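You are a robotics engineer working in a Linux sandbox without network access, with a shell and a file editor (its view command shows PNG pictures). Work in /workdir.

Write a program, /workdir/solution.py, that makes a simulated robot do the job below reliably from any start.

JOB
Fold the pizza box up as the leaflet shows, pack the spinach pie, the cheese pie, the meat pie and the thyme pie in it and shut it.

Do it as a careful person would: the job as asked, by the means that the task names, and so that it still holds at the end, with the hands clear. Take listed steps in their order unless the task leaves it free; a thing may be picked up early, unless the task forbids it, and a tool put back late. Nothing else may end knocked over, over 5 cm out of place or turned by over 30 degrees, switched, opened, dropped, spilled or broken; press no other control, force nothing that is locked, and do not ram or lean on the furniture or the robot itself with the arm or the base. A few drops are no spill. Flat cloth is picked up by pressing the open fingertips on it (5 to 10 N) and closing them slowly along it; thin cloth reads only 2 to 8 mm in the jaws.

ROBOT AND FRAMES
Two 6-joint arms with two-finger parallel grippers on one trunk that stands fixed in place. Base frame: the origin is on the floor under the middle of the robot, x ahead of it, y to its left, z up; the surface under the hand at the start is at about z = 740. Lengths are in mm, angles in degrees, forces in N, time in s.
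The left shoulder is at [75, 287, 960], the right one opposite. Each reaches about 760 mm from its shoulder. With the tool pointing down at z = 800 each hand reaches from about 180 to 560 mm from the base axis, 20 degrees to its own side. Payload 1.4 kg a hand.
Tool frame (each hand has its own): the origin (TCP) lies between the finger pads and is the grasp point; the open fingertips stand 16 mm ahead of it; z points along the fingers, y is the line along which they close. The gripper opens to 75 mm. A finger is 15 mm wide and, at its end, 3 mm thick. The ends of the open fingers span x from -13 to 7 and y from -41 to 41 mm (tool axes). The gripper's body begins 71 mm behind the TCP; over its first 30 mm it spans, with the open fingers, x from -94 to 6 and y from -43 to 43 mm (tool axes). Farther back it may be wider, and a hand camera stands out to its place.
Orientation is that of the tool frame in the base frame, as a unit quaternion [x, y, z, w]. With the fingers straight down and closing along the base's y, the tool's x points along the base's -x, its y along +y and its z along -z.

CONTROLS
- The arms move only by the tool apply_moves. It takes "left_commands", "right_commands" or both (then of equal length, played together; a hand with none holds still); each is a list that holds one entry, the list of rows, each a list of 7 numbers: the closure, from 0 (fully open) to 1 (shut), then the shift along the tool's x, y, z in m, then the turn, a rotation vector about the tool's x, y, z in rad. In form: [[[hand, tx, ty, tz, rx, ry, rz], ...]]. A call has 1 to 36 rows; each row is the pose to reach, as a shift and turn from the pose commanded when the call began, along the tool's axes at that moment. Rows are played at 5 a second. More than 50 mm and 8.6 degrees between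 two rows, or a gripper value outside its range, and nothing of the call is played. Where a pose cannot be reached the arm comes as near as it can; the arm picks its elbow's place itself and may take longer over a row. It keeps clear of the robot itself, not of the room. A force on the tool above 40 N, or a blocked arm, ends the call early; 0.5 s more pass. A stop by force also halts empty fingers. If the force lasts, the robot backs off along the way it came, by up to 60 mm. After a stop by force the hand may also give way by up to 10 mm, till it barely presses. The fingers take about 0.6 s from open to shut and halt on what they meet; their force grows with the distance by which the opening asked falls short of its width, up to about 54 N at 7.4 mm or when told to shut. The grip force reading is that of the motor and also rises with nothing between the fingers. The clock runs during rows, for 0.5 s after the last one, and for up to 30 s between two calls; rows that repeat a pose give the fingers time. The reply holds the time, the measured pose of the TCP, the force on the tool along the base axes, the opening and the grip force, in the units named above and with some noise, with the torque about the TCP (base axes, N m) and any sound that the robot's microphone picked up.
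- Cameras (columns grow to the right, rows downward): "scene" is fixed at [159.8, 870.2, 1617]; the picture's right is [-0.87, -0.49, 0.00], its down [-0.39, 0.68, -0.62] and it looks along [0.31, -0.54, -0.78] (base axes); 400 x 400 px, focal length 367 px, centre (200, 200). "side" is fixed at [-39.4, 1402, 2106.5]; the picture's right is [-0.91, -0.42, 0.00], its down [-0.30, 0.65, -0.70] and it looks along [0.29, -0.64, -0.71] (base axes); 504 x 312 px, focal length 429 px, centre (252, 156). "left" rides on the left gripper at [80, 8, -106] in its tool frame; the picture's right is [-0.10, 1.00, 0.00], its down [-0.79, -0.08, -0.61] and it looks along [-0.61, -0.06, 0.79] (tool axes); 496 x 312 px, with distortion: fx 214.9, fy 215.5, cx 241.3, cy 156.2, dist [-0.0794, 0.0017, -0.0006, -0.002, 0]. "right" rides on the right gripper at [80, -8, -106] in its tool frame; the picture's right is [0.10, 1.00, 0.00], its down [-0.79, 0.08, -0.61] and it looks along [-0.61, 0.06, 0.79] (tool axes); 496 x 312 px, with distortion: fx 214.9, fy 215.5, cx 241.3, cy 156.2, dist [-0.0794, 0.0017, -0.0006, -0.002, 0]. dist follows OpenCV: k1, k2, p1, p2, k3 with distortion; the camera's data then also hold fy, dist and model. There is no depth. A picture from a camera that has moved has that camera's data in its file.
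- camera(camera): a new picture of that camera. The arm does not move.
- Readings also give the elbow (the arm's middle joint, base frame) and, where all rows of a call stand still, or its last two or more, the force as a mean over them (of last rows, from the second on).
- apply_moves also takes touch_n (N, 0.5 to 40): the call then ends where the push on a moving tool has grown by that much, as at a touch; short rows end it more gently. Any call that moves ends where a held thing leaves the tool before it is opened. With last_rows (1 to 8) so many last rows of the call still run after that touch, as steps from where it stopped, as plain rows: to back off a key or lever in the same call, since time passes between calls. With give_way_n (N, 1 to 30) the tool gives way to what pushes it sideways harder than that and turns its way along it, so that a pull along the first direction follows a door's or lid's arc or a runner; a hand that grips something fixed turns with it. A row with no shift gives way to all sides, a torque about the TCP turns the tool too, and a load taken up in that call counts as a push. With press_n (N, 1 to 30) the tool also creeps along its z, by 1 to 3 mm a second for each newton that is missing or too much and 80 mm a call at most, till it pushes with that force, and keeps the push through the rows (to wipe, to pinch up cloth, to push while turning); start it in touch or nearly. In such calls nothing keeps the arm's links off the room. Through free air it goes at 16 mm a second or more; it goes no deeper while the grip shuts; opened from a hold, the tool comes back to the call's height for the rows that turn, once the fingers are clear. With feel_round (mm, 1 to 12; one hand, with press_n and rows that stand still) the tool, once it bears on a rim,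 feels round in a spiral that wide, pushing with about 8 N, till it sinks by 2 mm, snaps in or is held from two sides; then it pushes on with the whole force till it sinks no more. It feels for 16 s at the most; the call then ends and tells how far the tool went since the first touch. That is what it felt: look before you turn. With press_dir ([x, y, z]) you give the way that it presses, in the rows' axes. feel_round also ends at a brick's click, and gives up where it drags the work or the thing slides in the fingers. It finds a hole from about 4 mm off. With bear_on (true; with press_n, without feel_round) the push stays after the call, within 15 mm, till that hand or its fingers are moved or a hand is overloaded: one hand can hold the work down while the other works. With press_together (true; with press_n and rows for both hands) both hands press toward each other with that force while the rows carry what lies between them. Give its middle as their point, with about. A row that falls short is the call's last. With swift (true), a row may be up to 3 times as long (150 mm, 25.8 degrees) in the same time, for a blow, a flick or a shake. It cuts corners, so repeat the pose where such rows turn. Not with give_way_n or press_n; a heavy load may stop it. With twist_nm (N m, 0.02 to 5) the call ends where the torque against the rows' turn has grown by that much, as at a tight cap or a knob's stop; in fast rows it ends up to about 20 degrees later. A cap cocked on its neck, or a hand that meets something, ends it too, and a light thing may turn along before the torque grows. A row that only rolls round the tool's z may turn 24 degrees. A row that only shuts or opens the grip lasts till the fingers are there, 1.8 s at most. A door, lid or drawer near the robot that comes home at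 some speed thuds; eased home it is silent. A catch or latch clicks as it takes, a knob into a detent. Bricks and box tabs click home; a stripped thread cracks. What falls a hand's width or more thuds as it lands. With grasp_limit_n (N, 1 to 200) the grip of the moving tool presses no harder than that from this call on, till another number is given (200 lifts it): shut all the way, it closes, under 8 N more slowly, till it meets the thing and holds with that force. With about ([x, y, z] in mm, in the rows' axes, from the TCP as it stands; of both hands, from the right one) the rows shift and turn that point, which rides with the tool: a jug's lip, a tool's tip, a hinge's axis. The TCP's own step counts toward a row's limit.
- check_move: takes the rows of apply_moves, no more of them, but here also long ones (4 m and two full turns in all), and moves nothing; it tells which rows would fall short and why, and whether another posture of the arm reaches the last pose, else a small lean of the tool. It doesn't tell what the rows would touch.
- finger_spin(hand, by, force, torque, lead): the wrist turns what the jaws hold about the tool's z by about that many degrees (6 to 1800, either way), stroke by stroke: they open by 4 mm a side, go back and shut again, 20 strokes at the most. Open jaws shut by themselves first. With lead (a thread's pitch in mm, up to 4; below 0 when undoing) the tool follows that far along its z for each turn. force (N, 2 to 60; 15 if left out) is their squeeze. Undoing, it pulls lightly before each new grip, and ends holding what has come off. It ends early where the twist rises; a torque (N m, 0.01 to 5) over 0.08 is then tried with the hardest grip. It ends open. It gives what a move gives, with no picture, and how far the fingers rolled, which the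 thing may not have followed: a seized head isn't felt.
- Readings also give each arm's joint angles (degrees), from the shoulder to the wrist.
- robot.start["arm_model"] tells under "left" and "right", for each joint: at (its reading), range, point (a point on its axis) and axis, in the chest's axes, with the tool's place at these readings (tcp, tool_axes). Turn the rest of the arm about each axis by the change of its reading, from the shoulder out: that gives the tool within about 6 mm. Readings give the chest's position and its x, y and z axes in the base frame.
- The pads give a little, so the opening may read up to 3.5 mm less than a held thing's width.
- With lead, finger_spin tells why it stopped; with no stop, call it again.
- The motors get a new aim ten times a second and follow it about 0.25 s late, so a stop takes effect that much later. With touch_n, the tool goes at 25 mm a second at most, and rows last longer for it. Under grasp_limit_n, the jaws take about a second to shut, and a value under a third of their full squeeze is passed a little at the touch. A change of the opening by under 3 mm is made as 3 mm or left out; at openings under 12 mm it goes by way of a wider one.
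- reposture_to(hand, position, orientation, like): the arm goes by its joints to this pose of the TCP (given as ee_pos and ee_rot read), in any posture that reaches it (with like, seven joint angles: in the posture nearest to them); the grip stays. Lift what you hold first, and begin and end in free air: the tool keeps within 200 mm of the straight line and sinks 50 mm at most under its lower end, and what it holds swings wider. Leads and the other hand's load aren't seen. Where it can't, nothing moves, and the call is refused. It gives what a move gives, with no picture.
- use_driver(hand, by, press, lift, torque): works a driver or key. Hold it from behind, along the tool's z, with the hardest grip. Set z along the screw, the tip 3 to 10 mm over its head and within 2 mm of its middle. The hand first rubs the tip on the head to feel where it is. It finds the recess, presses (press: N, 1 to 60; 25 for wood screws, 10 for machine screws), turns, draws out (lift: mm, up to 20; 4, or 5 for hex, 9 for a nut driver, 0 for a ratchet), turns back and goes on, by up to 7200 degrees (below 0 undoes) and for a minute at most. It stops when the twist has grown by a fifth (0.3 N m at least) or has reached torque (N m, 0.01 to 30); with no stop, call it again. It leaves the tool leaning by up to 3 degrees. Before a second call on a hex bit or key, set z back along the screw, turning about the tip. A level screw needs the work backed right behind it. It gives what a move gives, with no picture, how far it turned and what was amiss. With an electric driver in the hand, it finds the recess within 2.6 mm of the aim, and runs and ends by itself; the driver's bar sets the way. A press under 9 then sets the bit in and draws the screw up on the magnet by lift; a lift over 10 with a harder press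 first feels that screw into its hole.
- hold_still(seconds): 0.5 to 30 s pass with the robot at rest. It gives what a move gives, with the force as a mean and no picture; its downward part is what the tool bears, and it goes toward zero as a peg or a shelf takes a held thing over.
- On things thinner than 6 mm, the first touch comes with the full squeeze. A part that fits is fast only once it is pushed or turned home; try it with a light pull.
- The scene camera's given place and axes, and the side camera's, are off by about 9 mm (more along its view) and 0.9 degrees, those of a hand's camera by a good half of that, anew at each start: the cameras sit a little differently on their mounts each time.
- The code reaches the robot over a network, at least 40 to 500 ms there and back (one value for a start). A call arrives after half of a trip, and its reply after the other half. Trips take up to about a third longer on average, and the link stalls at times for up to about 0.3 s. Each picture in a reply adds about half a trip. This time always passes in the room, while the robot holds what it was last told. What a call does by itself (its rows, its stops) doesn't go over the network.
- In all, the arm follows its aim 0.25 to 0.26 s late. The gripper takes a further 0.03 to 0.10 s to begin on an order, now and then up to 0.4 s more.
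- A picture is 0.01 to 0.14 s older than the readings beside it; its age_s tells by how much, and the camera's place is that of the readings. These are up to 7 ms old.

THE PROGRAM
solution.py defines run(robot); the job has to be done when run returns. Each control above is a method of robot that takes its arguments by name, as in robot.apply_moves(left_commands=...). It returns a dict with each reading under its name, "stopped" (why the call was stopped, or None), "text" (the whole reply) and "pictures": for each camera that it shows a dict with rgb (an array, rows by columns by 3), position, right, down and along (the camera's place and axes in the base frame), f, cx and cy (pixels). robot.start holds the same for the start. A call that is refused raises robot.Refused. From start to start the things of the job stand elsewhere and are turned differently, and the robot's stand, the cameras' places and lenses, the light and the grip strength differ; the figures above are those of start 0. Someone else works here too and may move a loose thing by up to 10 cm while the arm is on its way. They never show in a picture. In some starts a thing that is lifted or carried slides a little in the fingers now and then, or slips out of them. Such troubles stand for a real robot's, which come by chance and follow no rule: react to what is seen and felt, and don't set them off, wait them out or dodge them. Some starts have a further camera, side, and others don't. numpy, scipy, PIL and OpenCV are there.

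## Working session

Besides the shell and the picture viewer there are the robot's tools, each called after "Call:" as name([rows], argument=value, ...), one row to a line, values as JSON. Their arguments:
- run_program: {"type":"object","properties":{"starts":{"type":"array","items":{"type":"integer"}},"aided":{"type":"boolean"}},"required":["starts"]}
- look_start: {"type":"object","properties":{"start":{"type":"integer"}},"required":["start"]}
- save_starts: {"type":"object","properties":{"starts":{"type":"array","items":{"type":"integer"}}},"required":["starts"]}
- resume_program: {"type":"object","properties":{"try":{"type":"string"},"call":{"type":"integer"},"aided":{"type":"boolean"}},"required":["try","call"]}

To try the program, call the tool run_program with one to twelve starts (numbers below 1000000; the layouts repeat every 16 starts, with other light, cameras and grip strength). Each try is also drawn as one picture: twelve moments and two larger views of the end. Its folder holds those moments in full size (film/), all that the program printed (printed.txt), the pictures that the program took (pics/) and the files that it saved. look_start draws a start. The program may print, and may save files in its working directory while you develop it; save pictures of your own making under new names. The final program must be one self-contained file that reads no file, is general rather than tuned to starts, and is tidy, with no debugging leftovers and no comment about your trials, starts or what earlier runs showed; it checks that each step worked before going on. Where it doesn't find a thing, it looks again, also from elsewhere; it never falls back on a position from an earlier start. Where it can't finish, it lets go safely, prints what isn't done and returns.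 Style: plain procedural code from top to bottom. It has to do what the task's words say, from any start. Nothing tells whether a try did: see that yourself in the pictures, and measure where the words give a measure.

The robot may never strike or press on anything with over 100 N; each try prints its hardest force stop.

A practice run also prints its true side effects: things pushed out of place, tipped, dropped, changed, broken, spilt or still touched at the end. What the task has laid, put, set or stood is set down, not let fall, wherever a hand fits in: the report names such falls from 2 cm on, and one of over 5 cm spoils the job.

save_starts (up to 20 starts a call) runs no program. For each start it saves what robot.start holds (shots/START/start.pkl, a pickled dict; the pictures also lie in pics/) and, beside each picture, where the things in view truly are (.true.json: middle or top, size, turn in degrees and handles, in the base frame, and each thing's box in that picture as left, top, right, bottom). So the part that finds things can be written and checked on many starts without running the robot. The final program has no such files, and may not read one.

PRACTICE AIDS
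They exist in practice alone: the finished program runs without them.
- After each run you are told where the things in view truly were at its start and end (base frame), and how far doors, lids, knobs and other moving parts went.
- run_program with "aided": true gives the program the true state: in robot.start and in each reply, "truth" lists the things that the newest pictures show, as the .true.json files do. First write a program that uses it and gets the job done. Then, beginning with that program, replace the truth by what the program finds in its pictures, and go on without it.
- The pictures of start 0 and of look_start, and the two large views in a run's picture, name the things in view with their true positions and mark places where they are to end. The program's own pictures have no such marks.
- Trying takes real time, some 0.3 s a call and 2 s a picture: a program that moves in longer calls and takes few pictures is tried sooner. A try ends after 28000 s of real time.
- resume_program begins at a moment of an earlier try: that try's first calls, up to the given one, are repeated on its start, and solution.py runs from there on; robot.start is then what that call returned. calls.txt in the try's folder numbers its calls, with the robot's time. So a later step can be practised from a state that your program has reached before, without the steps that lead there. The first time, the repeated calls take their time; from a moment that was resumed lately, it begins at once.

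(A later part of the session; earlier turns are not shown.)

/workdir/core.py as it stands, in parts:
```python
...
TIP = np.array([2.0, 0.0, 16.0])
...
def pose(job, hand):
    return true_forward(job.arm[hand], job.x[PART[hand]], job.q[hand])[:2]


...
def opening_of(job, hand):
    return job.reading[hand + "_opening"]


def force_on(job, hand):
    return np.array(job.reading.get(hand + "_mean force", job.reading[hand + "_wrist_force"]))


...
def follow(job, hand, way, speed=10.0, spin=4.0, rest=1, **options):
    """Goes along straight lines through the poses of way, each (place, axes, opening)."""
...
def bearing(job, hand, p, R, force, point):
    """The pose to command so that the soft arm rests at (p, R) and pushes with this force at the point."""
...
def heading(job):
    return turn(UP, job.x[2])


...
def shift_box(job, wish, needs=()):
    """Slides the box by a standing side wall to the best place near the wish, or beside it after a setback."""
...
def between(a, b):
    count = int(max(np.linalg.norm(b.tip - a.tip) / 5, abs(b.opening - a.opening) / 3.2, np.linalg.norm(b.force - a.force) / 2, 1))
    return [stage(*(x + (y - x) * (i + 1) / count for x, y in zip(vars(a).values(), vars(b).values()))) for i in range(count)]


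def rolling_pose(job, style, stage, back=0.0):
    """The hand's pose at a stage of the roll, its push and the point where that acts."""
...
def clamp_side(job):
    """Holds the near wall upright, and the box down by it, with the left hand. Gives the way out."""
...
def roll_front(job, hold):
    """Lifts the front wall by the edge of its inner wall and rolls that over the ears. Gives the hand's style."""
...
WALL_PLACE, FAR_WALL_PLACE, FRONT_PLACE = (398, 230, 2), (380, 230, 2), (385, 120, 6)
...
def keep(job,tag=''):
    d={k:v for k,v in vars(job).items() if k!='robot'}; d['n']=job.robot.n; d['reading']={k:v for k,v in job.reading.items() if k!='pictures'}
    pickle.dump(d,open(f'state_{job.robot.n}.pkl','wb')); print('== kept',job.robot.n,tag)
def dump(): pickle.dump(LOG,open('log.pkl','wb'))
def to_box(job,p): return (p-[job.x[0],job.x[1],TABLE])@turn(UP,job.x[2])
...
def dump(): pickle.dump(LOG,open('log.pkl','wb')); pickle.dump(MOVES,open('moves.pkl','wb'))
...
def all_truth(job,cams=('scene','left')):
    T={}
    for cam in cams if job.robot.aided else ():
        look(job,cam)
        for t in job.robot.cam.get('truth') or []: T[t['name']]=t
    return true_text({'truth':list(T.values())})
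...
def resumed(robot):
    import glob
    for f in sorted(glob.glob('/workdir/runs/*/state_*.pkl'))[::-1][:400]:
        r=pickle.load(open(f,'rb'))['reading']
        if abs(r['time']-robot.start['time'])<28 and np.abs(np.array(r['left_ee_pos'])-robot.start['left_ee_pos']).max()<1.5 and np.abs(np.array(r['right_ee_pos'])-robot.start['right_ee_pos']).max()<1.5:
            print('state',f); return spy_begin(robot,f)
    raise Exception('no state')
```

```bash
cd /workdir && for s in 48 57; do echo "--$s"; awk '/== kept .* 1 t=/{f=1} /failed/{if(f)exit} f' runs/063_start$s/log.txt | cut -c1-200 | grep -v "^ *T:" ; done; echo; echo --55; awk '/== kept .* 3 t=/{f=1} /== kept .* 4 t=/{f=0} f' runs/063_start55/log.txt | cut -c1-200 | grep -v "^ *T:"
```

```text
--48
== kept 134 1 t=156
  #155 ns pinch -60,1 tilt 40/40 op 48.7 -> est 21 true nan at [438.6 312.8   0.6] sh 0.99
  #185 ns stand -60,1 tilt 30/33 op 1.9 -> est 71 true nan at [446.4 310.5   0.3] sh 0.98
shift ('near side', 40, 1) [380. 230.   2.] [381.9 232.5   1.9]
   #242 row 13 (left hand): the force on the tool passed its limit at 40 N (the readings are from after the stop)
  #242 fs pinch 0,1 tilt 25/45 op 48.2 -> est 8 true nan at [380.8 231.    1.6] sh 0.97
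  #278 fs pinch 0,1 tilt 45/45 op 46.3 -> est 28 true nan at [381.  230.6   1.4] sh 0.97
  #310 fs stand 30,1 tilt 61/62 op 2.2 -> est 89 true nan at [372.6 230.2   1.1] sh 0.94
#323 raise the side walls est [372.6 230.2   1.1] fs=89 ns=71 ffe=-15 nfe=-2 fbe=-14 nbe=1 sh 0.94
== kept 323 2 t=397
shift ('near side', 40, 1) [398. 230.   2.] [397.1 230.8   2. ]
near back ear (-1, 24, 0) 1 2.4
far back ear (1, 0, 0) -10 2.4
far front ear (1, 0, 28) 18 2.4
near front ear (-1, 24, 0) -1 2.4
#474 fold the ears in est [394.5 230.2   2.5] fs=92 ns=72 ffe=87 nfe=87 fbe=86 nbe=88 sh 0.99
== kept 474 3 t=633
shift ('near side', 40, 1) [385. 120.   6.] [385.4 124.1   6.3]
roll (0, -1, 0) -0.02775980983779357 -0.15127748473249408 12.23369973957869
   touch -1.7
#525 plan [-75.6  76.5] 56 tip [  1.6 -77.4  82.6] lag [ 4 -5 13] F [ 0 -4  4] op 56.4 T: 
   #527 row 17 (right hand): the held thing left the tool
#529 plan [-73.6  10.5] 30 tip [  5.4 -69.7  22.2] lag [ 5 -3 19] F [ 0 -3  4] op 29.8 T: 
== kept 529 down
#531 plan [-73.6  10.5] 30 tip [  3.6 -70.2   2.1] lag [ 9  8 25] F [ 0 -1  9] op 29.8 T: 
   #533 row 10 (right hand): the held thing left the tool
#535 plan [-92.6  10.5] 10 tip [  4.5 -88.5   5.9] lag [ 3 -1 -6] F [ 5  3 -2] op 9.6 T: 
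#539 squeezed tip [  4.5 -90.6   5.2] lag [ 0 -1 -1] F [ 0 -1  0] op 8.4 T: 
#543 pushed tip [ -2.3 -90.1  -1.5] lag [55 42 76] F [ 4  1 25] op 8.9 T: 
#547 squeezed tip [  3.5 -90.1   4.6] lag [5 0 6] F [ 0 -1  0] op 8.4 T: 
#551 pushed tip [ -3.6 -89.8  -2.6] lag [55 42 75] F [ 4  0 27] op 8.9 T: 
#555 squeezed tip [  2.7 -89.8   3.5] lag [6 0 6] F [-1 -3  3] op 8.4 T: 
#559 pushed tip [ -5.8 -90.5  -6.7] lag [53 41 72] F [ 4 -1 28] op 8.9 T: 
   fit ('scene',) 0.71/0 0.78/5410 0.71/-5144 0.85/6400 0.85/6452
Could not roll the front wall over: the front wall does not stay rolled over.
FAILED the front wall does not stay rolled over ['fold_front', 'check_front']
--57
== kept 39 1 t=53
  #62 fs pinch 0,1 tilt 44/45 op 47.6 -> est 21 true nan at [366.  178.9   0.3] sh 1.00
  #92 fs stand 60,1 tilt 62/62 op 2.3 -> est 90 true nan at [365.8 181.   -0.4] sh 0.95
   fit ('left',) 0.93/0 0.19/-22427 0.93/-233 0.93/-233
shift ('far side', 40, 1) [398. 230.   2.] [397.2 230.4   1.8]
  #149 ns pinch 30,1 tilt 44/45 op 49.3 -> est 24 true nan at [400.6 227.8   1.7] sh 1.00
  #181 ns stand 30,1 tilt 36/37 op 2.0  #185 ns parted 30,1 tilt 36/37 op 13.3  #189 ns pressed 30,1 tilt 37/37 op 13.6 -> est 80 true nan at [417.5 227.4   1.9] sh 0.99
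#204 raise the side walls est [417.5 227.4   1.9] fs=90 ns=80 ffe=-15 nfe=-4 fbe=-15 sh 0.99
== kept 204 2 t=285
shift ('near side', 40, 1) [398. 230.   2.] [398.5 231.7   1.6]
near back ear (-1, 24, 0) -0 2.6
far back ear (1, 0, 0) -10 2.3
far front ear (1, 0, 28) 18 2.3
near front ear (-1, 24, 0) -2 2.3
#357 fold the ears in est [398.1 232.8   1.8] fs=91 ns=85 ffe=87 nfe=87 fbe=84 nbe=87 sh 0.99
== kept 357 3 t=536
shift ('near side', 40, 1) [385. 120.   6.] [386.6 122.7   6.1]
roll (0, -1, 0) -0.01831648464228501 -0.1794266902411239 12.232781433022637
   touch -2.3
#408 plan [-75.6  76.5] 56 tip [  0.9 -77.5  82.8] lag [ 3 -5 14] F [-1 -4  3] op 55.7 T: 
   #410 row 15 (right hand): the held thing left the tool
#412 plan [-73.6  10.5] 30 tip [  1.6 -72.1  28.8] lag [ 2 -5 26] F [-2 -4  7] op 29.0 T: 
== kept 412 down
#414 plan [-73.6  10.5] 30 tip [  1.3 -73.5   2.8] lag [ 8  5 27] F [ 2 -1 10] op 28.7 T: 
   #416 row 10 (right hand): the held thing left the tool
#418 plan [-92.6  10.5] 10 tip [  2.  -92.9   5.3] lag [ 1 -5 -6] F [-5 -3 -2] op 9.3 T: 
#422 squeezed tip [  2.5 -93.    5.5] lag [0 0 0] F [1 1 0] op 8.4 T: 
#426 pushed tip [ -3.7 -94.9   0.8] lag [55 38 79] F [ 4  1 27] op 8.4 T: 
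#430 squeezed tip [  1.  -92.9   5.2] lag [4 2 4] F [0 0 2] op 8.4 T: 
#434 pushed tip [ -5.3 -96.2  -1.5] lag [54 37 77] F [ 3  1 27] op 8.4 T: 
#438 squeezed tip [ -0.5 -92.9   4.8] lag [5 3 6] F [1 0 3] op 8.4 T: 
#442 pushed tip [ -6.7 -97.3  -4. ] lag [54 36 74] F [ 4  1 29] op 8.4 T: 
   fit ('scene',) 0.92/0 0.88/-2544 0.88/-7828 1.00/3870 0.99/3577
Could not roll the front wall over: the front wall does not stay rolled over.
FAILED the front wall does not stay rolled over ['fold_front', 'check_front']

--55
== kept 414 3 t=501
shift ('near side', 40, 1) [385. 120.   6.] [385.7 122.4   5.7]
roll (0, -1, 0) 0.05683047427116508 -0.16459361036039669 12.235778569805689
   touch -2.3
#463 plan [-75.6  76.5] 56 tip [  2.1 -76.7  82.5] lag [ 4 -4 13] F [-1 -4  4] op 55.4 T: 
   #465 row 17 (right hand): the held thing left the tool
#467 plan [-73.6  10.5] 30 tip [  3.9 -71.4  27.7] lag [ 3 -5 25] F [-2 -2  6] op 29.5 T: 
== kept 467 down
#469 plan [-73.6  10.5] 30 tip [  3.5 -71.7   3.1] lag [ 9  7 27] F [2 1 9] op 29.3 T: 
   #471 row 11 (right hand): the held thing left the tool
#473 plan [-92.6  10.5] 10 tip [  3.3 -89.4   6.3] lag [ 2 -2 -5] F [ 4  1 -2] op 10.3 T: 
#477 squeezed tip [  3.6 -91.4   5.7] lag [ 0 -1 -1] F [0 0 0] op 8.4 T: 
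   #481  heard: click, click
#481 pushed tip [ -2.9 -92.   -1.8] lag [53 41 76] F [ 2  0 24] op 8.9 T: 
#506 ridge tip [-26.8 -91.5  49.7] lag [39 42 77] F [-1  2 26] op 36.0 T: 
#514 roll the front wall over est [382.6 121.8   5.6] fs=90 ns=91 ffe=87 nfe=86 fbe=86 nbe=87 front=90 top=84 inner=95 sh 0.95
```

```bash
cd /workdir && sed -n '/^def room_at/,/^def raise_back/p' src/50_steps.py
```

```text
def room_at(job, place):
    """The room that the box would have there, to the tray and to whatever stands beyond it."""
    points = placed(panel_frames(np.r_[place, job.x[3:17]]), EDGE_PANEL, EDGE_POINT)
    return min(job.far_limit - points[:, 0].max(), from_tray(job.tray, points) - 12)


def support_at(job, place, needs):
    """How far onto the table the box's middle strip and some further points (u, v) of it would lie there."""
    points = np.array([(-45, -100), (-45, 350), *needs])
    return (points @ turn(UP, place[2])[0, :2]).min() + place[0] - job.table_edge


def best_place(job, wish, needs):
    """The place nearest to the wish that the box can slide to."""
    now = job.x[:3]
    needed = min(0, room_at(job, now) - 2)
    steps = np.stack(np.meshgrid(np.arange(-120, 121, 8), np.arange(0, 300, 12), (-12, -6, 0, 6, 12)), -1).reshape(-1, 3)
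    for step in sorted(steps, key=lambda step: np.linalg.norm(step * (2, 1, 6))):
        place = wish + step
        if support_at(job, place, needs) >= 12 and room_at(job, place) >= 0 and \
                all(room_at(job, now + share * (place - now)) >= needed for share in np.linspace(0.1, 0.9, 9)):
            return place
    return now.copy()


def wall_grip(place, u, v, side, rise, lean=0):
    B = turn(UP, place[2])
    R = B @ turn((1, 0, 0), -lean) @ tool_axes(-UP, (side, 0, 0))
    return B @ (u, v, 0) + (place[0], place[1], TABLE + 28 + rise) - R @ TIP, R


def shift_box(job, wish, needs=()):
    """Slides the box by a standing side wall to the best place near the wish, or beside it after a setback."""
    wish = np.add(wish, ((0.0, 0, 0), (0, 0, 0), (14, 36, -2), (-6, -30, 4))[job.setbacks % 4])
    for _ in range(3):
        goal = best_place(job, wish, needs)
        if np.linalg.norm((goal - job.x[:3]) * (1, 0.6, 4)) < 16 and support_at(job, job.x[:3], needs) > 2:
            return
        styles = [(name, v, side) for v in (40, 0, 70, -40) for name in ("near side", "far side") for side in (1, -1)
                  if job.x[CREASE[name]] > 45]

        def poses_of(style):
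            u = PANELS[style[0]][1][0]
            return [(*wall_grip(place, u, *style[1:], rise), 56) for place in (job.x[:3], goal) for rise in (50, 0)]

        style = choose(job, "left", styles, poses_of)
        if style is None:
            raise Failed("no wall to slide the box by is in reach")
        name, v, side = style
        u = PANELS[name][1][0]
        top = u + np.sign(u) * 30 * np.cos(np.radians(job.x[CREASE[name]]))
        travel(job, "left", *wall_grip(job.x[:3], top, v, side, 55), 56)
        recheck(job, "left")
        start = job.x[:3].copy()
        follow(job, "left", [(*wall_grip(start, top, v, side, 0), 56)], grasp_limit_n=40)
        follow(job, "left", [(*wall_grip(start, u, v, side, 0), 0)], rest=6)
        if 0.8 < opening_of(job, "left") < 6:
            follow(job, "left", [(*wall_grip(start + share * (goal - start), u, v, side, 4), 0)
                                 for share in np.linspace(0, 1, 9)], speed=8, spin=2)
            settle(job, "left", *wall_grip(goal, u, v, side, 2), 0, within=3)
            for index in range(3):
                loosen(job, index, 0.1, goal[index])
        p, R = aimed_pose(job, "left")
        follow(job, "left", [(p, R, 56)], rest=3)
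        follow(job, "left", [(p + 55 * UP, R, 56)], speed=14)
        unsettle(job, 6, 2)
        loosen(job, CREASE[name], 2)
        survey(job, (0, 30))
        LOGP('shift', style, goal, job.x[:3])


def hold_box(job, hand, spots, way, leans, newtons, height=3):
    """Presses the box down with both fingertips of a hand, which point this many degrees from its u axis."""
    ahead = heading(job) @ turn(UP, way)[:, 0]

    def poses_of(style):
        R = tool_axes(rising(ahead, style[1] - 90), style[2] * cross(UP, ahead))
        return [(at(job, *style[0], height + rise) - R @ TIP, R, 36) for rise in (70, 0)]

    style = choose(job, hand, [(spot, lean, side) for spot in spots for lean in leans for side in (1, -1)], poses_of, 15)
    if style is None:
        raise Failed("the %s hand finds no place to hold the box" % hand)
    above, (p, R, _) = poses_of(style)
    travel(job, hand, *above)
    recheck(job, hand)
    follow(job, hand, [(p + 5 * UP, R, 36)], speed=12, rest=0)
    follow(job, hand, [(p - 5 * UP, R, 36)], speed=3, rest=0)
    for _ in range(3):
        follow(job, hand, [(*pressing(job, hand, p, R, newtons, p + R @ TIP), 36)], rest=2)
        if force_on(job, hand)[2] > 0.7 * newtons:
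            return [above, (p + 6 * UP, R, 36)]
        p = p - 5 * UP
    raise Failed("the %s hand does not find the box under it" % hand)


def facing_from(job, hand, u, v):
    """The direction from an arm's foot to a point of the box, in degrees from its u axis."""
    away = (at(job, u, v, 0) - job.arm[hand].points[0]) @ heading(job)
    return np.degrees(np.arctan2(away[1], away[0]))


def let_go(job, hand, hold):
    follow(job, hand, hold[::-1], speed=12)
    unsettle(job, 2, 0.5)


# ---------------------------------------------------------------- the ears

def ear_grip(job, name, style, angle, rise):
    """The pose with the jaws round an ear that is bent by this angle, and the wrist near its crease."""
    (u, v), (side, slant, _) = np.sign(PANELS[name][1]), style
    lean = 30 * np.cos(np.radians(job.x[CREASE[PANELS[name][0]]])) * max(0, 1 - angle / 60)
    way = heading(job) @ (-u * np.sin(np.radians(angle)), v * np.cos(np.radians(angle)), 0)
    R = tool_axes(rising(way, slant - 90), side * cross(way, UP))
    return at(job, u * (96.5 + lean), v * 98.3, 33 + rise) + 46 * way - R @ TIP, R


def fold_ear(job, name, bend=146):
    """Takes an ear between the jaws and turns it about its crease, far enough for it to stay square."""
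    ear, wall = CREASE[name], CREASE[PANELS[name][0]]

    def poses_of(style):
        first = max(job.x[ear], -10) + style[2]
        return [(*ear_grip(job, name, style, angle, rise), 40) for angle, rise in ((first, 50), (first, 0), (50, 0), (100, 0), (bend, 0))]

    style = choose(job, "left", [(*grip, lead) for lead in (0, 15, 28) for grip in ((1, 0), (-1, 24), (-1, 12), (-1, 0))], poses_of, 12)
    if style is None:
        raise Failed("the %s is out of reach" % name)
    travel(job, "left", *poses_of(style)[0][:2], 75)
    recheck(job, "left", [[(ear, 6, job.x[ear] + change)] for change in (-18, 18)])
    first = max(job.x[ear], -10) + style[2]
    wide = min(75, 44 + 1.4 * (first - job.x[ear]))
    follow(job, "left", [(*ear_grip(job, name, style, first, rise), wide) for rise in (45, 0)], grasp_limit_n=22)
    follow(job, "left", [(*ear_grip(job, name, style, first, 0), 0)], rest=7)
    held = 0.8 < opening_of(job, "left") < 6
    if held:
        follow(job, "left", [(*ear_grip(job, name, style, angle, 0), 0) for angle in np.linspace(first, bend, 24)], spin=7.5, rest=40)
        LOGP(name, style, '%.0f' % first, opening_of(job, "left"))
        held = 0.8 < opening_of(job, "left") < 6 and np.abs(job.aim["left"] - job.q["left"]).max() < 12
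        first = rest_angle(bend)
        follow(job, "left", [(*ear_grip(job, name, style, angle, 0), 0) for angle in np.linspace(bend, first, 10)], spin=7.5)
        loosen(job, ear, 3, first)
    follow(job, "left", [(*ear_grip(job, name, style, first, 0), 26)], rest=3)
    follow(job, "left", [(*ear_grip(job, name, style, first, 50), 26)], speed=14)
    loosen(job, wall, 1.5, min(job.x[wall], 91) if held else job.x[wall])
    unsettle(job, 3, 1)
    observe(job, "left", "scene", guesses=[[(ear, 10, angle)] for angle in ((20, 55) if held else (-25, 0, 25, 55))])
    if job.x[ear] < 70:
        raise Failed("the %s does not stay in" % name)


# ---------------------------------------------------------------- the front wall

def toward(degrees):
    """The direction of a panel, inward and upward, that has been turned this far up from lying flat."""
    return np.array([-np.cos(np.radians(degrees)), np.sin(np.radians(degrees))])


def stage(tip, force, tilt, opening):
    """The pushing fingertip's place and force (inward, up) from the front crease, the hand's tilt and its opening."""
    return SimpleNamespace(tip=np.array(tip, float), force=np.array(force, float), tilt=tilt, opening=opening)


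def lifting_stage(front):
    bent = min(front / 16, 1)
    wall = front + 15 * bent
    face = max(wall, 65)
    edge = 53.2 * toward(front) + 6.7 * toward(front + 8 * bent) + 52 * toward(wall)
    force = bent * 2.3 * toward((front + wall) / 2 + 90) - 1.5 * unit(edge)
    return stage(edge - min(17, edge[1] - 3) * toward(face) - 2 * toward(face + 90), force, -40, 0)


def leaning_stage(tip, force, tilt):
    """A stage with the outer fingertip against the upright front wall."""
    return stage(tip, force, tilt, (tip[0] + HALF_CARD) / np.cos(np.radians(tilt)))


def between(a, b):
    count = int(max(np.linalg.norm(b.tip - a.tip) / 5, abs(b.opening - a.opening) / 3.2, np.linalg.norm(b.force - a.force) / 2, 1))
    return [stage(*(x + (y - x) * (i + 1) / count for x, y in zip(vars(a).values(), vars(b).values()))) for i in range(count)]


def rolling_pose(job, style, stage, back=0.0):
    """The hand's pose at a stage of the roll, its push and the point where that acts."""
    along, side, swing = style
    crease, out = hinge(job, "front", along)
    point = crease + (back - stage.tip[0]) * out + stage.tip[1] * UP
    p, R = jaws(out, side, stage.tilt, point, stage.opening)
    lean = turn(out, swing)
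    return point + lean @ (p - point), lean @ R, stage.force[1] * UP - stage.force[0] * out, point


def clamp_side(job):
    """Holds the near wall upright, and the box down by it, with the left hand. Gives the way out."""
    hand, u = "left", PANELS["near side"][1][0]
    top = u - 30 * np.cos(np.radians(job.x[CREASE["near side"]]))

    def poses_of(style):
        return [(*wall_grip(job.x[:3], top, style[0], 1, rise, style[1]), 50) for rise in (60, 0)]

    style = choose(job, hand, [(v, lean) for lean in (14, 7, 0) for v in (45, 60, 25)], poses_of, 15)
    if style is None:
        raise Failed("the near wall is out of reach")
    travel(job, hand, *poses_of(style)[0])
    recheck(job, hand)
    above, low = poses_of(style)
    follow(job, hand, [low], grasp_limit_n=200)
    p, R = wall_grip(job.x[:3], u, style[0], 1, 0, style[1])
    R = heading(job) @ turn((0, 1, 0), 2) @ heading(job).T @ R
    follow(job, hand, [(p, R, 0)], rest=6)
    if not 0.5 < opening_of(job, hand) < 6:
        raise Failed("the left hand does not find the near wall")
    loosen(job, CREASE["near side"], 1, 90)
    unsettle(job, 4, 1.5)
    return [above, (p, R, 50), (p, R, 50), (p, R, 0)]


def arch_stage(outer_tip, push):
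    """A stage with the wide open jaws astride a front wall that is half rolled."""
    return stage(outer_tip + 75 * toward(130), (push, 0), -50, 75)


def get_under(job, style, first, hold):
    """Tips the box up by the left hand's hold, and slips the right fingertips under the edge of its flat front."""
    hand = "right"
    p, R = rolling_pose(job, style, first, 18)[:2]
    follow(job, hand, [(p + 20 * UP, R, 0)])
    touch_down(job, hand, p - (p + R @ TIP)[2] * UP + (TABLE + 2.8) * UP, R, 0, 2.8)
    p, R = hold[-1][:2]
    tip, pivot = turn(heading(job)[:, 0], -5), at(job, 0, 110, 0)
    follow(job, "left", [(pivot + tip @ (p - pivot) + 8 * UP, tip @ R, 0)], speed=6, spin=2, rest=2)
    under = rolling_pose(job, style, first, -2)[:2]
    follow(job, hand, [(*under, 0)], speed=6)
    settle(job, hand, *under, 0, within=2)


def roll_through(job, style, stages):
    way = []
    for step in (step for a, b in zip(stages, stages[1:]) for step in between(a, b)):
        p, R, force, point = rolling_pose(job, style, step)
        way.append((*bearing(job, "right", p, R, force, point), step.opening))
    follow(job, "right", way, speed=14, spin=5, rest=2, sliding=True, grasp_limit_n=200)
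    TELL(job, 'plan %s %.0f' % (to_box(job, point)[1:], step.opening), "right", 'front top inner fs')


def roll_front(job, hold):
    """Lifts the front wall by the edge of its inner wall and rolls that over the ears. Gives the hand's style."""
    hand = "right"
    front, bent = job.x[CREASE["front"]], job.x[CREASE["top"]] + job.x[CREASE["inner"]]
    lift = [lifting_stage(angle) for angle in np.arange(7, 52, 4.0) if angle >= min(front - 8, 40)]
    over = [stage((-32, 82), (2.4, 0.3), -40, 25), stage((-16, 83), (2.2, 0), -40, 45), stage((0, 84), (2.2, 0), -40, 56),
            stage((10, 84), (5, -0.5), -40, 56), stage((18, 81), (6.5, -2.5), -40, 56), stage((26, 75), (4.5, -3.5), -40, 56)]
    if bent > 48:
        lift, over = [arch_stage((-40, 28), 0)], [arch_stage((-20, 32), 4), arch_stage((-1.5, 32), 7)]
    down = [stage((27, 66), (2.5, -4.5), -40, 56), stage((25, 56), (1.5, -7), -40, 54), stage((24, 46), (1.5, -9), -36, 48),
            leaning_stage((30, 40), (4, -9), -26), leaning_stage((31, 33), (4, -7), -16), leaning_stage((29, 23), (3, -4), -5),
            leaning_stage((28, 9), (2, -3), 0)]

    def poses_of(style):
        return [(*rolling_pose(job, style, stage)[:2], stage.opening) for stage in lift[::3] + over + down]

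    styles = [(along, side, swing) for swing in (0, 15, 28) for along in (0, 22, -22) for side in (1, -1)]
    style = choose(job, hand, styles, poses_of, 8)
    LOGP('roll', style, front, bent, style and ease(job, hand, poses_of(style)))
    if style is None:
        raise Failed("the front wall is out of reach")
    p, R = rolling_pose(job, style, lift[0], 18)[:2]
    travel(job, hand, p + 70 * UP, R, lift[0].opening)
    recheck(job, hand)
    if front < 12:
        get_under(job, style, lift[0], hold)
    else:
        follow(job, hand, [(*rolling_pose(job, style, lift[0], 18)[:2], lift[0].opening)])
    p, R = hold[-1][:2]
    follow(job, "left", [(p, R, 0), (*bearing(job, "left", p, R, -24 * UP, p + R @ TIP), 0)], speed=6, spin=2, rest=2)
    roll_through(job, style, lift[:1] + lift + over)
    roll_through(job, style, over[-1:] + down)
    keep(job, 'down')
    return style


def latch_front(job, style):
    """Squeezes the rolled front wall low down, and pushes it down between the pads for its tabs to click home."""
    hand = "right"
    for attempt in range(3):
        if opening_of(job, hand) > 12:
            pushes = [leaning_stage((28, 9), (2, -newtons), 0) for newtons in (3, 11 + 2 * attempt)]
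            roll_through(job, style, pushes[:1] + pushes)
            roll_through(job, style, pushes[::-1] + [leaning_stage((9, 9), (1, 0), 0)])
        follow(job, hand, [(*pose(job, hand), job.grip[hand])], speed=14, sliding=True)
        move_jaws(job, hand, 0, 6, grasp_limit_n=200, sliding=True)
        TELL(job, 'squeezed', hand, 'front top inner')
        if 6 < opening_of(job, hand) < 12:
            move_jaws(job, hand, 0, 7, grasp_limit_n=22, sliding=True)
            resume(job, hand)
            p, R = aimed_pose(job, hand)
            follow(job, hand, [(*pressing(job, hand, p, R, 28, p + R @ TIP), 0)], rest=5, speed=4, sliding=True)
            TELL(job, 'pushed', hand, 'front top inner')
        if job.clicks >= 2 or opening_of(job, hand) <= 6:
            break
    follow(job, hand, [(*pose(job, hand), 0)], speed=14, sliding=True)
    resume(job, hand)
    move_jaws(job, hand, 34, 3)
    p, R = aimed_pose(job, hand)
    follow(job, hand, [(p + 30 * UP, R, 34), (p + 68 * UP - 4 * heading(job)[:, 1], lean_back(job, hand, p, 10) @ R, 34)])


# ---------------------------------------------------------------- the lid

def lid_point(job, back, lid, local):
    """Where a point of the lid, given as on the flat blank, is at these angles of the back wall and the lid."""
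    box = job.x[BOX].copy()
    box[CREASE["back"]], box[CREASE["lid"]] = back, lid
    return placed(panel_frames(box), [NAMES.index("lid")], np.array([local], float))[0]


def raise_back(job):
```

```bash
cd /workdir && cat eb.py; cat mk.sh; cat runs/062_start36/log.txt 2>/dev/null | cut -c1-200 | head -50; cat runs/062_start36/printed.txt | cut -c1-200 | head -40
```

```text
import sys
def TT(job,tag):
    T=dict(w.split('=') for w in all_truth(job,('scene','right','left')).split('|')[0].split())
    p,R=pose(job,'right'); B=heading(job)
    tip=to_box(job,p+R@(TIP+(0,np.sign(R[:,1]@B[:,1])*opening_of(job,'right')/2,0)))
    print('#%d %s tip %.0f %.0f F %s op %.0f'%(job.robot.n,tag,tip[1]+101.6,tip[2]-1.5,np.round(force_on(job,'right')@B).astype(int)[1:],opening_of(job,'right')),' '.join(f'{k}={T[k]}' for k in 'front top inner ns fs nfe ffe'.split() if k in T))
def roll_through(job, style, stages):
    for k,(a,b) in enumerate(zip(stages,stages[1:])):
        way=[]
        for step in between(a,b):
            p, R, force, point = rolling_pose(job, style, step)
            way.append((*bearing(job, "right", p, R, force, point), step.opening))
        last=b is stages[-1]
        follow(job, "right", way, speed=14, spin=5, rest=0, sliding=True, grasp_limit_n=200)
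        if b.tip[0] in (-32,10) or b.tip[0]>5 and b.tip[1]<70: TT(job,'%d,%d'%tuple(b.tip))
        if b.tip[0]==10: job.stuff=(style,); keep(job)


_gu=get_under
def get_under(job,*a):
    _gu(job,*a); TT(job,'under')
def run(robot):
    job=resumed(robot)
    hold = clamp_side(job)
    style=roll_front(job, hold)
    dump()
#!/bin/bash
# usage: mk.sh main-file  -> solution.py with the dev aids
cd /workdir; cat src/[0-7]*.py src/80_dev.py "$1" > solution.py; cat src/[0-7]*.py src/80_dev.py > core.py
state /workdir/runs/060_start36/state_434.pkl
roll (0, -1, 0) -0.1007945668777977 -0.1776403662344884 12.247139289162018
   touch -2.1
#463 under tip -103 2 F [-1  1] op 0 ns=90.7 fs=90.0 nfe=86.7 ffe=86.2
#494 -32,82 tip -33 86 F [-2  0] op 25 front=64.7 top=6.7 inner=5.9 ns=91.9 fs=88.8 nfe=88.9 ffe=87.6
#503 10,84 tip 10 90 F [-4  1] op 56 front=90.5 top=9.6 inner=7.7 ns=91.9 fs=88.8 nfe=90.0 ffe=90.1
== kept 503 
#512 28,66 tip 30 74 F [-2  4] op 57 front=90.5 top=42.6 inner=12.7 ns=91.9 fs=88.8 nfe=90.1 ffe=90.1
#517 27,56 tip 31 59 F [1 5] op 54 front=89.2 top=70.4 inner=11.5 ns=91.9 fs=88.8 nfe=90.1 ffe=89.6
#522 26,46 tip 30 52 F [-1  9] op 49 front=86.0 top=81.9 inner=12.6 ns=91.9 fs=88.8 nfe=90.1 ffe=89.3
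#527 30,40 tip 30 42 F [-3  8] op 35 front=88.2 top=97.4 inner=18.2 ns=91.5 fs=90.2 nfe=89.6 ffe=90.0
#532 31,33 tip 32 36 F [-5  7] op 33 front=88.4 top=97.6 inner=28.1 ns=91.5 fs=90.2 nfe=89.6 ffe=89.5
   #534 row 2 (right hand): the held thing left the tool
#539 29,23 tip 31 30 F [-5  6] op 30 front=88.6 top=97.5 inner=40.1 ns=91.5 fs=90.2 nfe=89.6
#544 28,9 tip 30 23 F [-3  7] op 28 front=89.0 top=97.5 inner=49.5 ns=91.5 fs=90.2 nfe=89.6
== kept 544 down
```

```bash
cd /workdir && cat src/40_move.py
```

```text
# ---------------------------------------------------------------- moving
# Poses are true ones; the estimate of the arm's errors turns them into commands.

TIP = np.array([2.0, 0.0, 16.0])
STIFFNESS = np.array([160.0, 80.0, 80.0, 12.0, 10.5, 11.0])
TRUNK = (np.array([-150.0, -430.0, 800.0]), np.array([152.0, 430.0, 850.0]))
TRAY_BLOCK = np.array([87.0, 97.0, 24.0])


def begin(robot):
    start = robot.start
    job = SimpleNamespace(robot=robot, arm={hand: make_arm(start, hand) for hand in HANDS},
                          q={}, aim={}, told={}, grip={}, clicks=0, setbacks=0, tray=None, tray_home=None, tray_touched=False, packed={})
    job.x = np.r_[np.zeros(17), ARM_MEAN, ARM_MEAN, np.zeros(12)]
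    job.P = np.diag(np.r_[30, 30, 4, [0.2] * 14, ARM_SPREAD, ARM_SPREAD, FIXED_SPREAD, FIXED_SPREAD] ** 2)
    note(job, start)
    for hand in HANDS:
        resume(job, hand)
        job.grip[hand] = start[hand + "_opening"]
    return job


def note(job, reply):
    job.reading = reply
    for hand in HANDS:
        q = np.array(reply[hand + "_joint angles"])[JOINTS]
        p, R, points, axes = forward(job.arm[hand], q)
        J = np.radians(cross(axes, p - points)).T
        job.q[hand] = q + J.T @ np.linalg.solve(J @ J.T + 4 * np.eye(3), reply[hand + "_ee_pos"] - p)


def listen(job, reply):
    job.clicks += sum(line.count("click") for line in reply["text"].splitlines() if line.startswith("heard"))
    return reply


def resume(job, hand):
    """Takes the pose that the arm has for the one commanded, as at the start or after a stop."""
    job.aim[hand] = job.q[hand].copy()
    job.told[hand] = forward(job.arm[hand], job.q[hand])[:2]


def pose(job, hand):
    return true_forward(job.arm[hand], job.x[PART[hand]], job.q[hand])[:2]


def aimed_pose(job, hand):
    return true_forward(job.arm[hand], job.x[PART[hand]], job.aim[hand])[:2]


def opening_of(job, hand):
    return job.reading[hand + "_opening"]


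def force_on(job, hand):
    return np.array(job.reading.get(hand + "_mean force", job.reading[hand + "_wrist_force"]))


def solve(job, hand, p, R, q=None, within=1.0):
    """The joint readings for a pose, or None if it is out of reach."""
    q, miss = inverse(job.arm[hand], job.x[PART[hand]], p, R, job.aim[hand] if q is None else q)
    return q if miss < within else None


def hand_points(opening):
    """Points on the hand behind its fingertips, in tool axes."""
    points = [(x, y, z) for x in (6, -44, -94) for y in (-43, 0, 43) for z in (-71, -101)]
    points += [(x, side * (opening / 2 + out), -60) for side in (-1, 1) for x, out in ((6, 20), (-35, 15), (-72, 8))]
    points += [(92, y, z) for y in (-22, 22) for z in (-92, -122)] + [(45, 0, -112)]
    points += [(-44 + 40 * np.cos(a), 40 * np.sin(a), z) for a in np.arange(6) * np.pi / 3 for z in (-140, -190)]
    return np.array(points)


def from_block(points, low, high):
    return np.linalg.norm(np.maximum(np.maximum(low - points, points - high), 0), axis=-1).min()


def from_capsule(points, a, b, radius):
    share = np.clip((points - a) @ (b - a) / ((b - a) @ (b - a)), 0, 1)
    return np.linalg.norm(points - a - share[:, None] * (b - a), axis=1).min() - radius


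def from_card(frames, points):
    return min(from_block((points - t) @ R, (*outline.min(0), -HALF_CARD), (*outline.max(0), HALF_CARD))
               for R, t, outline in zip(*frames, OUTLINES))


def from_tray(place, points):
    return from_block((points - (*place[:2], TABLE)) @ turn(UP, place[2]), -TRAY_BLOCK, TRAY_BLOCK)


def clearance(job, hand, q, opening, frames, tips=False):
    """The room (mm) left between a hand and the robot, the table, the tray and the box."""
    p, R, joints, _ = true_forward(job.arm[hand], job.x[PART[hand]], q)
    points = hand_points(opening)
    if tips:
        points = np.vstack([points, [(x, y * opening / 2, z) for x, z in ((2, 16), (-25, -15)) for y in (-1, 1)]])
    points = points @ R.T + p
    other = HANDS[hand == "left"]
    room = [from_block(points, *TRUNK) - 25, from_block(joints[3:5], *TRUNK) - 70, points[:, 2].min() - TABLE - 8,
            from_capsule(points, joints[0] - 70 * UP, joints[1], 96), from_capsule(points, joints[1], joints[2], 55),
            from_card(frames, points) - 6]
    room += [from_capsule(points, a, b, radius + 20) for a, b, radius in arm_capsules(job, other, job.q[other])]
    if job.tray is not None:
        room.append(from_tray(job.tray, points) - 8)
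    return min(room)


def ease(job, hand, poses):
    """How much room and joint travel is left over a list of (place, axes, opening); below 0 it can't be done."""
    q, least, limits, frames = MID_JOINTS * 1.0, np.inf, job.arm[hand].range, panel_frames(job.x[BOX])
    for p, R, opening in poses:
        q = solve(job, hand, p, R, q)
        if q is None:
            return -np.inf
        travel_left = min((q - limits[:, 0]).min() - 3, (limits[:, 1] - q).min() - 3, (q[2] - 25) / 2, 158 - q[2])
        least = min(least, 2 * travel_left, clearance(job, hand, q, opening, frames))
        if least < 0:
            break
    return least


def choose(job, hand, styles, poses_of, enough=20):
    """The first of the styles whose poses leave enough room, else the roomiest that can be done, else None."""
    best, most = None, 0
    for style in styles:
        room = ease(job, hand, poses_of(style))
        if room >= enough:
            return style
        if room >= most:
            best, most = style, room
    return best


def downward(job, hand, point, lean, roll):
    """Tool axes with the fingers leaning out from the arm's foot toward a point, rolled about their length."""
    away = point - job.arm[hand].points[0]
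    return turn(UP, np.degrees(np.arctan2(away[1], away[0]))) @ turn((0, 1, 0), -lean) @ turn(UP, roll) \
        @ np.diag([-1.0, 1.0, -1.0])


def play(job, hand, steps, sliding=False, **options):
    """Plays a list of (joint readings, opening) as rows. Gives why it was stopped, or None.
    With sliding, card is meant to slide between the jaws, and the rows go on after a stop for that."""
    steps = list(steps)
    while steps:
        (p0, R0), rows = job.told[hand], []
        for q, opening in steps[:36]:
            p, R = forward(job.arm[hand], q)[:2]
            rows.append([float(np.clip(1 - opening / 75, 0, 1)), *((p - p0) @ R0 / 1000).tolist(),
                         *np.radians(to_vector(R0.T @ R)).tolist()])
            if np.linalg.norm(rows[-1][4:]) > 2.5:
                break
        commands = {hand + "_commands": [rows]}
        verdict = listen(job, job.robot.check_move(**commands))["text"]
        if "fall short" in verdict:
            raise Failed(verdict)
        reply = job.robot.apply_moves(**commands, **options)
        note(job, reply)
        listen(job, reply)
        job.told[hand], job.aim[hand], job.grip[hand] = (p, R), q, opening
        done = len(rows)
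        if reply["stopped"]:
            for each in HANDS:
                resume(job, each)
            row = re.search(r"row (\d+).*left the tool", reply["stopped"])
            if not (sliding and row):
                return reply["stopped"]
            done = min(int(row[1]), done) - 1
            steps[done:done + 1] = [(q, steps[done][1]) for q in joint_steps(job.arm[hand], job.aim[hand], steps[done][0])]
        steps = steps[done:]
    return None


def follow(job, hand, way, speed=10.0, spin=4.0, rest=1, **options):
    """Goes along straight lines through the poses of way, each (place, axes, opening)."""
    q, (p0, R0), steps = job.aim[hand], aimed_pose(job, hand), []
    for p, R, opening in way:
        swing = to_vector(R @ R0.T)
        count = int(max(np.linalg.norm(p - p0) / speed, np.linalg.norm(swing) / spin)) + 1
        for share in np.arange(1, count + 1) / count:
            q = solve(job, hand, p0 + share * (p - p0), from_vector(share * swing) @ R0, q, 4)
            if q is None:
                raise Failed("a pose is out of the %s arm's reach" % hand)
            steps.append((q, opening))
        p0, R0 = p, R
    return play(job, hand, steps + steps[-1:] * rest, **options)


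def joint_steps(arm, q0, q):
    poses = [forward(arm, q0 + share * (q - q0))[:2] for share in np.linspace(0, 1, 11)]
    pace = max(max(np.linalg.norm(b[0] - a[0]) / 38, np.linalg.norm(to_vector(b[1] @ a[1].T)) / 7.5)
               for a, b in zip(poses, poses[1:]))
    count = int(10 * pace) + 1
    return [q0 + (q - q0) * (i + 1) / count for i in range(count)]


def lean_back(job, hand, point, degrees):
    """The turn that leans a hand at this point back toward its arm's foot, which lengthens its reach."""
    return turn(unit(cross(point - job.arm[hand].points[0], UP)), degrees)


def travel(job, hand, p, R, opening):
    """Goes by the joints through free air, as high and as far out as it must."""
    if np.abs(job.aim[hand] - job.q[hand]).max() > 2:
        resume(job, hand)
    goals = (solve(job, hand, p, lean_back(job, hand, p, lean) @ R, MID_JOINTS * 1.0) for lean in (0, 6, 12, 18))
    q0, q = job.aim[hand], next((goal for goal in goals if goal is not None), None)
    if q is None:
        raise Failed("a pose is out of the %s arm's reach" % hand)
    frames, wide = panel_frames(job.x[BOX]), max(opening, job.grip[hand])
    needed = min(15, *(clearance(job, hand, end, wide, frames, True) - 3 for end in (q0, q)))
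    paths = []
    for rise, out in ((0, 0), (6, 0), (12, 0), (4, 15), (20, 0), (12, 15), (8, 30), (30, 0), (20, 30), (42, 0)):
        lift = np.array([0, 0.6 * out - rise, -out, 0.6 * rise + 0.4 * out, 0, 0])
        stops = np.clip([q0, q0 + lift, q + lift, q] if rise else [q0, q], *(job.arm[hand].range + (1, -1)).T)
        path = [step for a, b in zip(stops, stops[1:]) for step in joint_steps(job.arm[hand], a, b)]
        paths.append((min(clearance(job, hand, step, wide, frames, True) for step in path), path))
        if paths[-1][0] >= needed:
            break
    room, path = max(paths, key=lambda option: option[0])
    if room < min(needed, 0) - 5:
        raise Failed("the %s hand has no free way" % hand)
    if play(job, hand, [(step, opening) for step in path + path[-1:] * 2]):
        raise Failed("the %s hand was stopped on its way" % hand)


def bearing(job, hand, p, R, force, point):
    """The pose to command so that the soft arm rests at (p, R) and pushes with this force at the point."""
    q = solve(job, hand, p, R, within=4)
    if q is None:
        raise Failed("a pose is out of the %s arm's reach" % hand)
    arm, errors = job.arm[hand], job.x[PART[hand]]
    points, axes = true_forward(arm, errors, q)[2:]
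    give = np.degrees(cross(axes, point - points) @ force / 1000 / STIFFNESS)
    return true_forward(arm, errors, q + give * min(1, 21 / (np.abs(give).max() + 1e-9)))[:2]


def pressing(job, hand, p, R, newtons, point):
    """As bearing, for a push down that spares the soft wrist as far as friction allows."""
    line = point - (p + R @ (-44, 0, -190))
    slant = line[:2] / -line[2]
    slant *= min(1, 0.2 / (np.linalg.norm(slant) + 1e-9))
    return bearing(job, hand, p, R, newtons * np.r_[slant, -1], point)


def settle(job, hand, p, R, opening, tries=2, within=1.0):
    """Takes out what the joints' friction leaves between the tool and a pose."""
    for _ in range(tries):
        now, axes = pose(job, hand)
        if np.linalg.norm(now - p) < within and np.linalg.norm(to_vector(R @ axes.T)) < 0.6 * within:
            break
        aim, aim_axes = aimed_pose(job, hand)
        follow(job, hand, [(aim + p - now, R @ axes.T @ aim_axes, opening)])


def nudge(job, hand, step, **options):
    """Shifts the commanded pose slowly, keeping whatever it makes up for."""
    p, R = aimed_pose(job, hand)
    return follow(job, hand, [(p + step, R, job.grip[hand])], speed=4, **options)


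def move_jaws(job, hand, opening, rest, **options):
    return follow(job, hand, [(*aimed_pose(job, hand), opening)], rest=rest, **options)


def look(job, *cameras):
    return [make_view(job, camera, listen(job, job.robot.camera(camera=camera))["pictures"][camera]) for camera in cameras]
```

```bash
cd /workdir && cat > ec.py <<'EOF'
import sys
def TT(job,tag):
    T=dict(w.split('=') for w in all_truth(job,('scene','right')).split('|')[0].split())
    p,R=pose(job,'right'); B=heading(job)
    tip=to_box(job,p+R@(TIP+(0,np.sign(R[:,1]@B[:,1])*opening_of(job,'right')/2,0)))
    print('#%d %s tip %.0f %.0f F %s op %.0f'%(job.robot.n,tag,tip[1]+101.6,tip[2]-1.5,np.round(force_on(job,'right')@B).astype(int)[1:],opening_of(job,'right')),' '.join(f'{k}={T[k]}' for k in 'front top inner ns fs nfe ffe'.split() if k in T))
def roll_through(job, style, stages):
    for k,(a,b) in enumerate(zip(stages,stages[1:])):
        way=[]
        for step in between(a,b):
            p, R, force, point = rolling_pose(job, style, step)
            way.append((*bearing(job, "right", p, R, force, point), step.opening))
        follow(job, "right", way, speed=14, spin=5, rest=0, sliding=True, grasp_limit_n=200)
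        if b.tip[0] in (10,) or b.tip[0]>5 and 30<b.tip[1]<70: TT(job,'%d,%d'%tuple(b.tip))
        if b.tip[0]==10: job.stuff=(style,); keep(job)
def run(robot):
    job=resumed(robot)
    shift_box(job, FRONT_PLACE)
    hold = clamp_side(job)
    style=roll_front(job, hold)
    dump()
EOF
./mk.sh ec.py; grep -n "kept" runs/063_start48/log.txt | head -5;  grep -n "kept" runs/063_start57/log.txt | head -5
```

```text
1:== kept 20 0 t=27
11:== kept 134 1 t=156
21:== kept 323 2 t=397
29:== kept 474 3 t=633
36:== kept 529 down
1:== kept 20 0 t=29
4:== kept 39 1 t=53
13:== kept 204 2 t=285
21:== kept 357 3 t=536
28:== kept 412 down
```

Call:
resume_program(try="063_start57", call=357, aided=true)

```text
start 57: the program ran to its end; ended at 639 s after 109 calls; force stops 0; side effects: pie box front is still touched; pie box inner is still touched; pie box left side is still touched; picture: runs/064_start57/film.png
truly, at the start (base frame, mm): pizza box middle [359.0, 180.0, 741.0], turned 1.0 degrees; spinach pie middle [542.0, -238.0, 754.0], turned 141.0 degrees; pizza box inside top [359.0, 182.0, 743.0], turned 1.0 degrees; cheese pie middle [427.0, -247.0, 753.0], turned -47.0 degrees; meat pie middle [489.0, -181.0, 753.0], turned 132.0 degrees; thyme pie middle [484.0, -300.0, 753.0], turned 145.0 degrees; pizza box left front ear middle [237.0, 51.0, 741.0], turned to -0.0 degrees (shut 90.0, open 0.0); pizza box front wall middle [360.0, 52.0, 741.0], turned to -0.0 degrees (shut 90.0, open 0.0); pizza box wall top middle [361.0, 22.0, 741.0], turned to -0.0 degrees (shut 90.0, open 0.0); pizza box inner wall middle [361.0, -7.0, 741.0], turned to 0.0 degrees (shut 90.0, open 0.0); pizza box left side middle [236.0, 179.0, 741.0], turned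 to 0.0 degrees (shut 90.0, open 0.0); small baking tin middle [486.0, -241.0, 746.0], turned 137.0 degrees; pizza box right front ear middle [483.0, 54.0, 741.0], turned to -0.0 degrees (shut 90.0, open 0.0); pizza box right side middle [482.0, 181.0, 741.0], turned to 0.0 degrees (shut 90.0, open 0.0); pizza box left back ear middle [235.0, 307.0, 741.0], turned to 0.0 degrees (shut 90.0, open 0.0); pizza box back wall middle [358.0, 308.0, 741.0], turned to -0.0 degrees (shut 90.0, open 0.0)
truly, at the end (base frame, mm): pizza box middle [377.0, 125.0, 742.0], turned 6.0 degrees; spinach pie middle [542.0, -238.0, 754.0], turned 141.0 degrees; pizza box inside top [377.0, 126.0, 743.0], turned 6.0 degrees; cheese pie middle [427.0, -247.0, 753.0], turned -47.0 degrees; meat pie middle [489.0, -181.0, 753.0], turned 132.0 degrees; thyme pie middle [484.0, -300.0, 753.0], turned 145.0 degrees; pizza box inner wall middle [385.0, 44.0, 771.0], turned to 49.9 degrees (shut 90.0, open 0.0); pizza box front wall middle [387.0, 24.0, 768.0], turned to 90.4 degrees (shut 90.0, open 0.0); pizza box wall top middle [386.0, 27.0, 794.0], turned to 98.0 degrees (shut 90.0, open 0.0); pizza box left side middle [281.0, 115.0, 768.0], turned to 91.5 degrees (shut 90.0, open 0.0); pizza box left back ear middle [301.0, 218.0, 767.0], turned to 86.2 degrees (shut 90.0, open 0.0); pizza box right front ear middle [453.0, 33.0, 768.0], turned to 89.9 degrees (shut 90.0, open 0.0); pizza box left front ear middle [320.0, 20.0, 767.0], turned to 89.9 degrees (shut 90.0, open 0.0); pizza box right side middle [473.0, 134.0, 768.0], turned to 90.1 degrees (shut 90.0, open 0.0); pizza box back wall middle [364.0, 252.0, 742.0], turned to 0.1 degrees (shut 90.0, open 0.0); pizza box right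 back ear middle [434.0, 232.0, 768.0], turned to 84.9 degrees (shut 90.0, open 0.0)
truly, parts that move: pizza box left front ear turns from 90 (shut) to 0 (open) degrees: -0 at the start, -5.8 to 145.3 on the way, 89.9 at the end; pizza box front wall turns from 90 (shut) to 0 (open) degrees: -0 at the start, -1.1 to 90.5 on the way, 90.4 at the end; pizza box wall top turns from 90 (shut) to 0 (open) degrees: -0 at the start, -0.3 to 98.2 on the way, 98 at the end; pizza box inner wall turns from 90 (shut) to 0 (open) degrees: 0 at the start, 0 to 49.9 on the way, 49.9 at the end; pizza box left side turns from 90 (shut) to 0 (open) degrees: 0 at the start, 0 to 138.5 on the way, 91.5 at the end; pizza box right front ear turns from 90 (shut) to 0 (open) degrees: -0 at the start, -30.7 to 145.7 on the way, 89.9 at the end; pizza box right side turns from 90 (shut) to 0 (open) degrees: 0 at the start, 0 to 148.7 on the way, 90.1 at the end; pizza box left back ear turns from 90 (shut) to 0 (open) degrees: 0 at the start, -6 to 145.2 on the way, 86.2 at the end
state /workdir/runs/063_start57/state_357.pkl
shift ('near side', 40, 1) [385. 120.   6.] [386.4 122.1   5.9]
roll (0, -1, 0) -0.020519930096387983 -0.1809778395652624 12.232943008422012
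   touch -2.4
#436 10,84 tip 10 91 F [-4  1] op 56 front=90.5 top=9.4 inner=7.6 ns=91.9 fs=88.1 nfe=90.0 ffe=90.1
== kept 436 
#444 27,66 tip 30 75 F [-1  5] op 57 front=90.5 top=41.3 inner=12.7 ns=91.9 fs=88.1 nfe=90.1 ffe=90.1
#448 25,56 tip 28 60 F [1 6] op 54 front=90.1 top=66.3 inner=11.3 ns=91.9 fs=88.2 nfe=89.7 ffe=89.7
#452 24,46 tip 29 52 F [-1  9] op 49 front=88.6 top=76.7 inner=20.0 ns=91.8 fs=88.3 nfe=89.6 ffe=89.5
#456 30,40 tip 31 38 F [-1  6] op 35 front=90.1 top=97.0 inner=26.4 ns=91.5 fs=90.1 nfe=89.7 ffe=90.3
#460 31,33 tip 32 31 F [-4  5] op 33 front=90.2 top=98.1 inner=35.2 ns=91.5 fs=90.1 nfe=89.8 ffe=89.8
   #462 row 2 (right hand): the held thing left the tool
== kept 466 down
```

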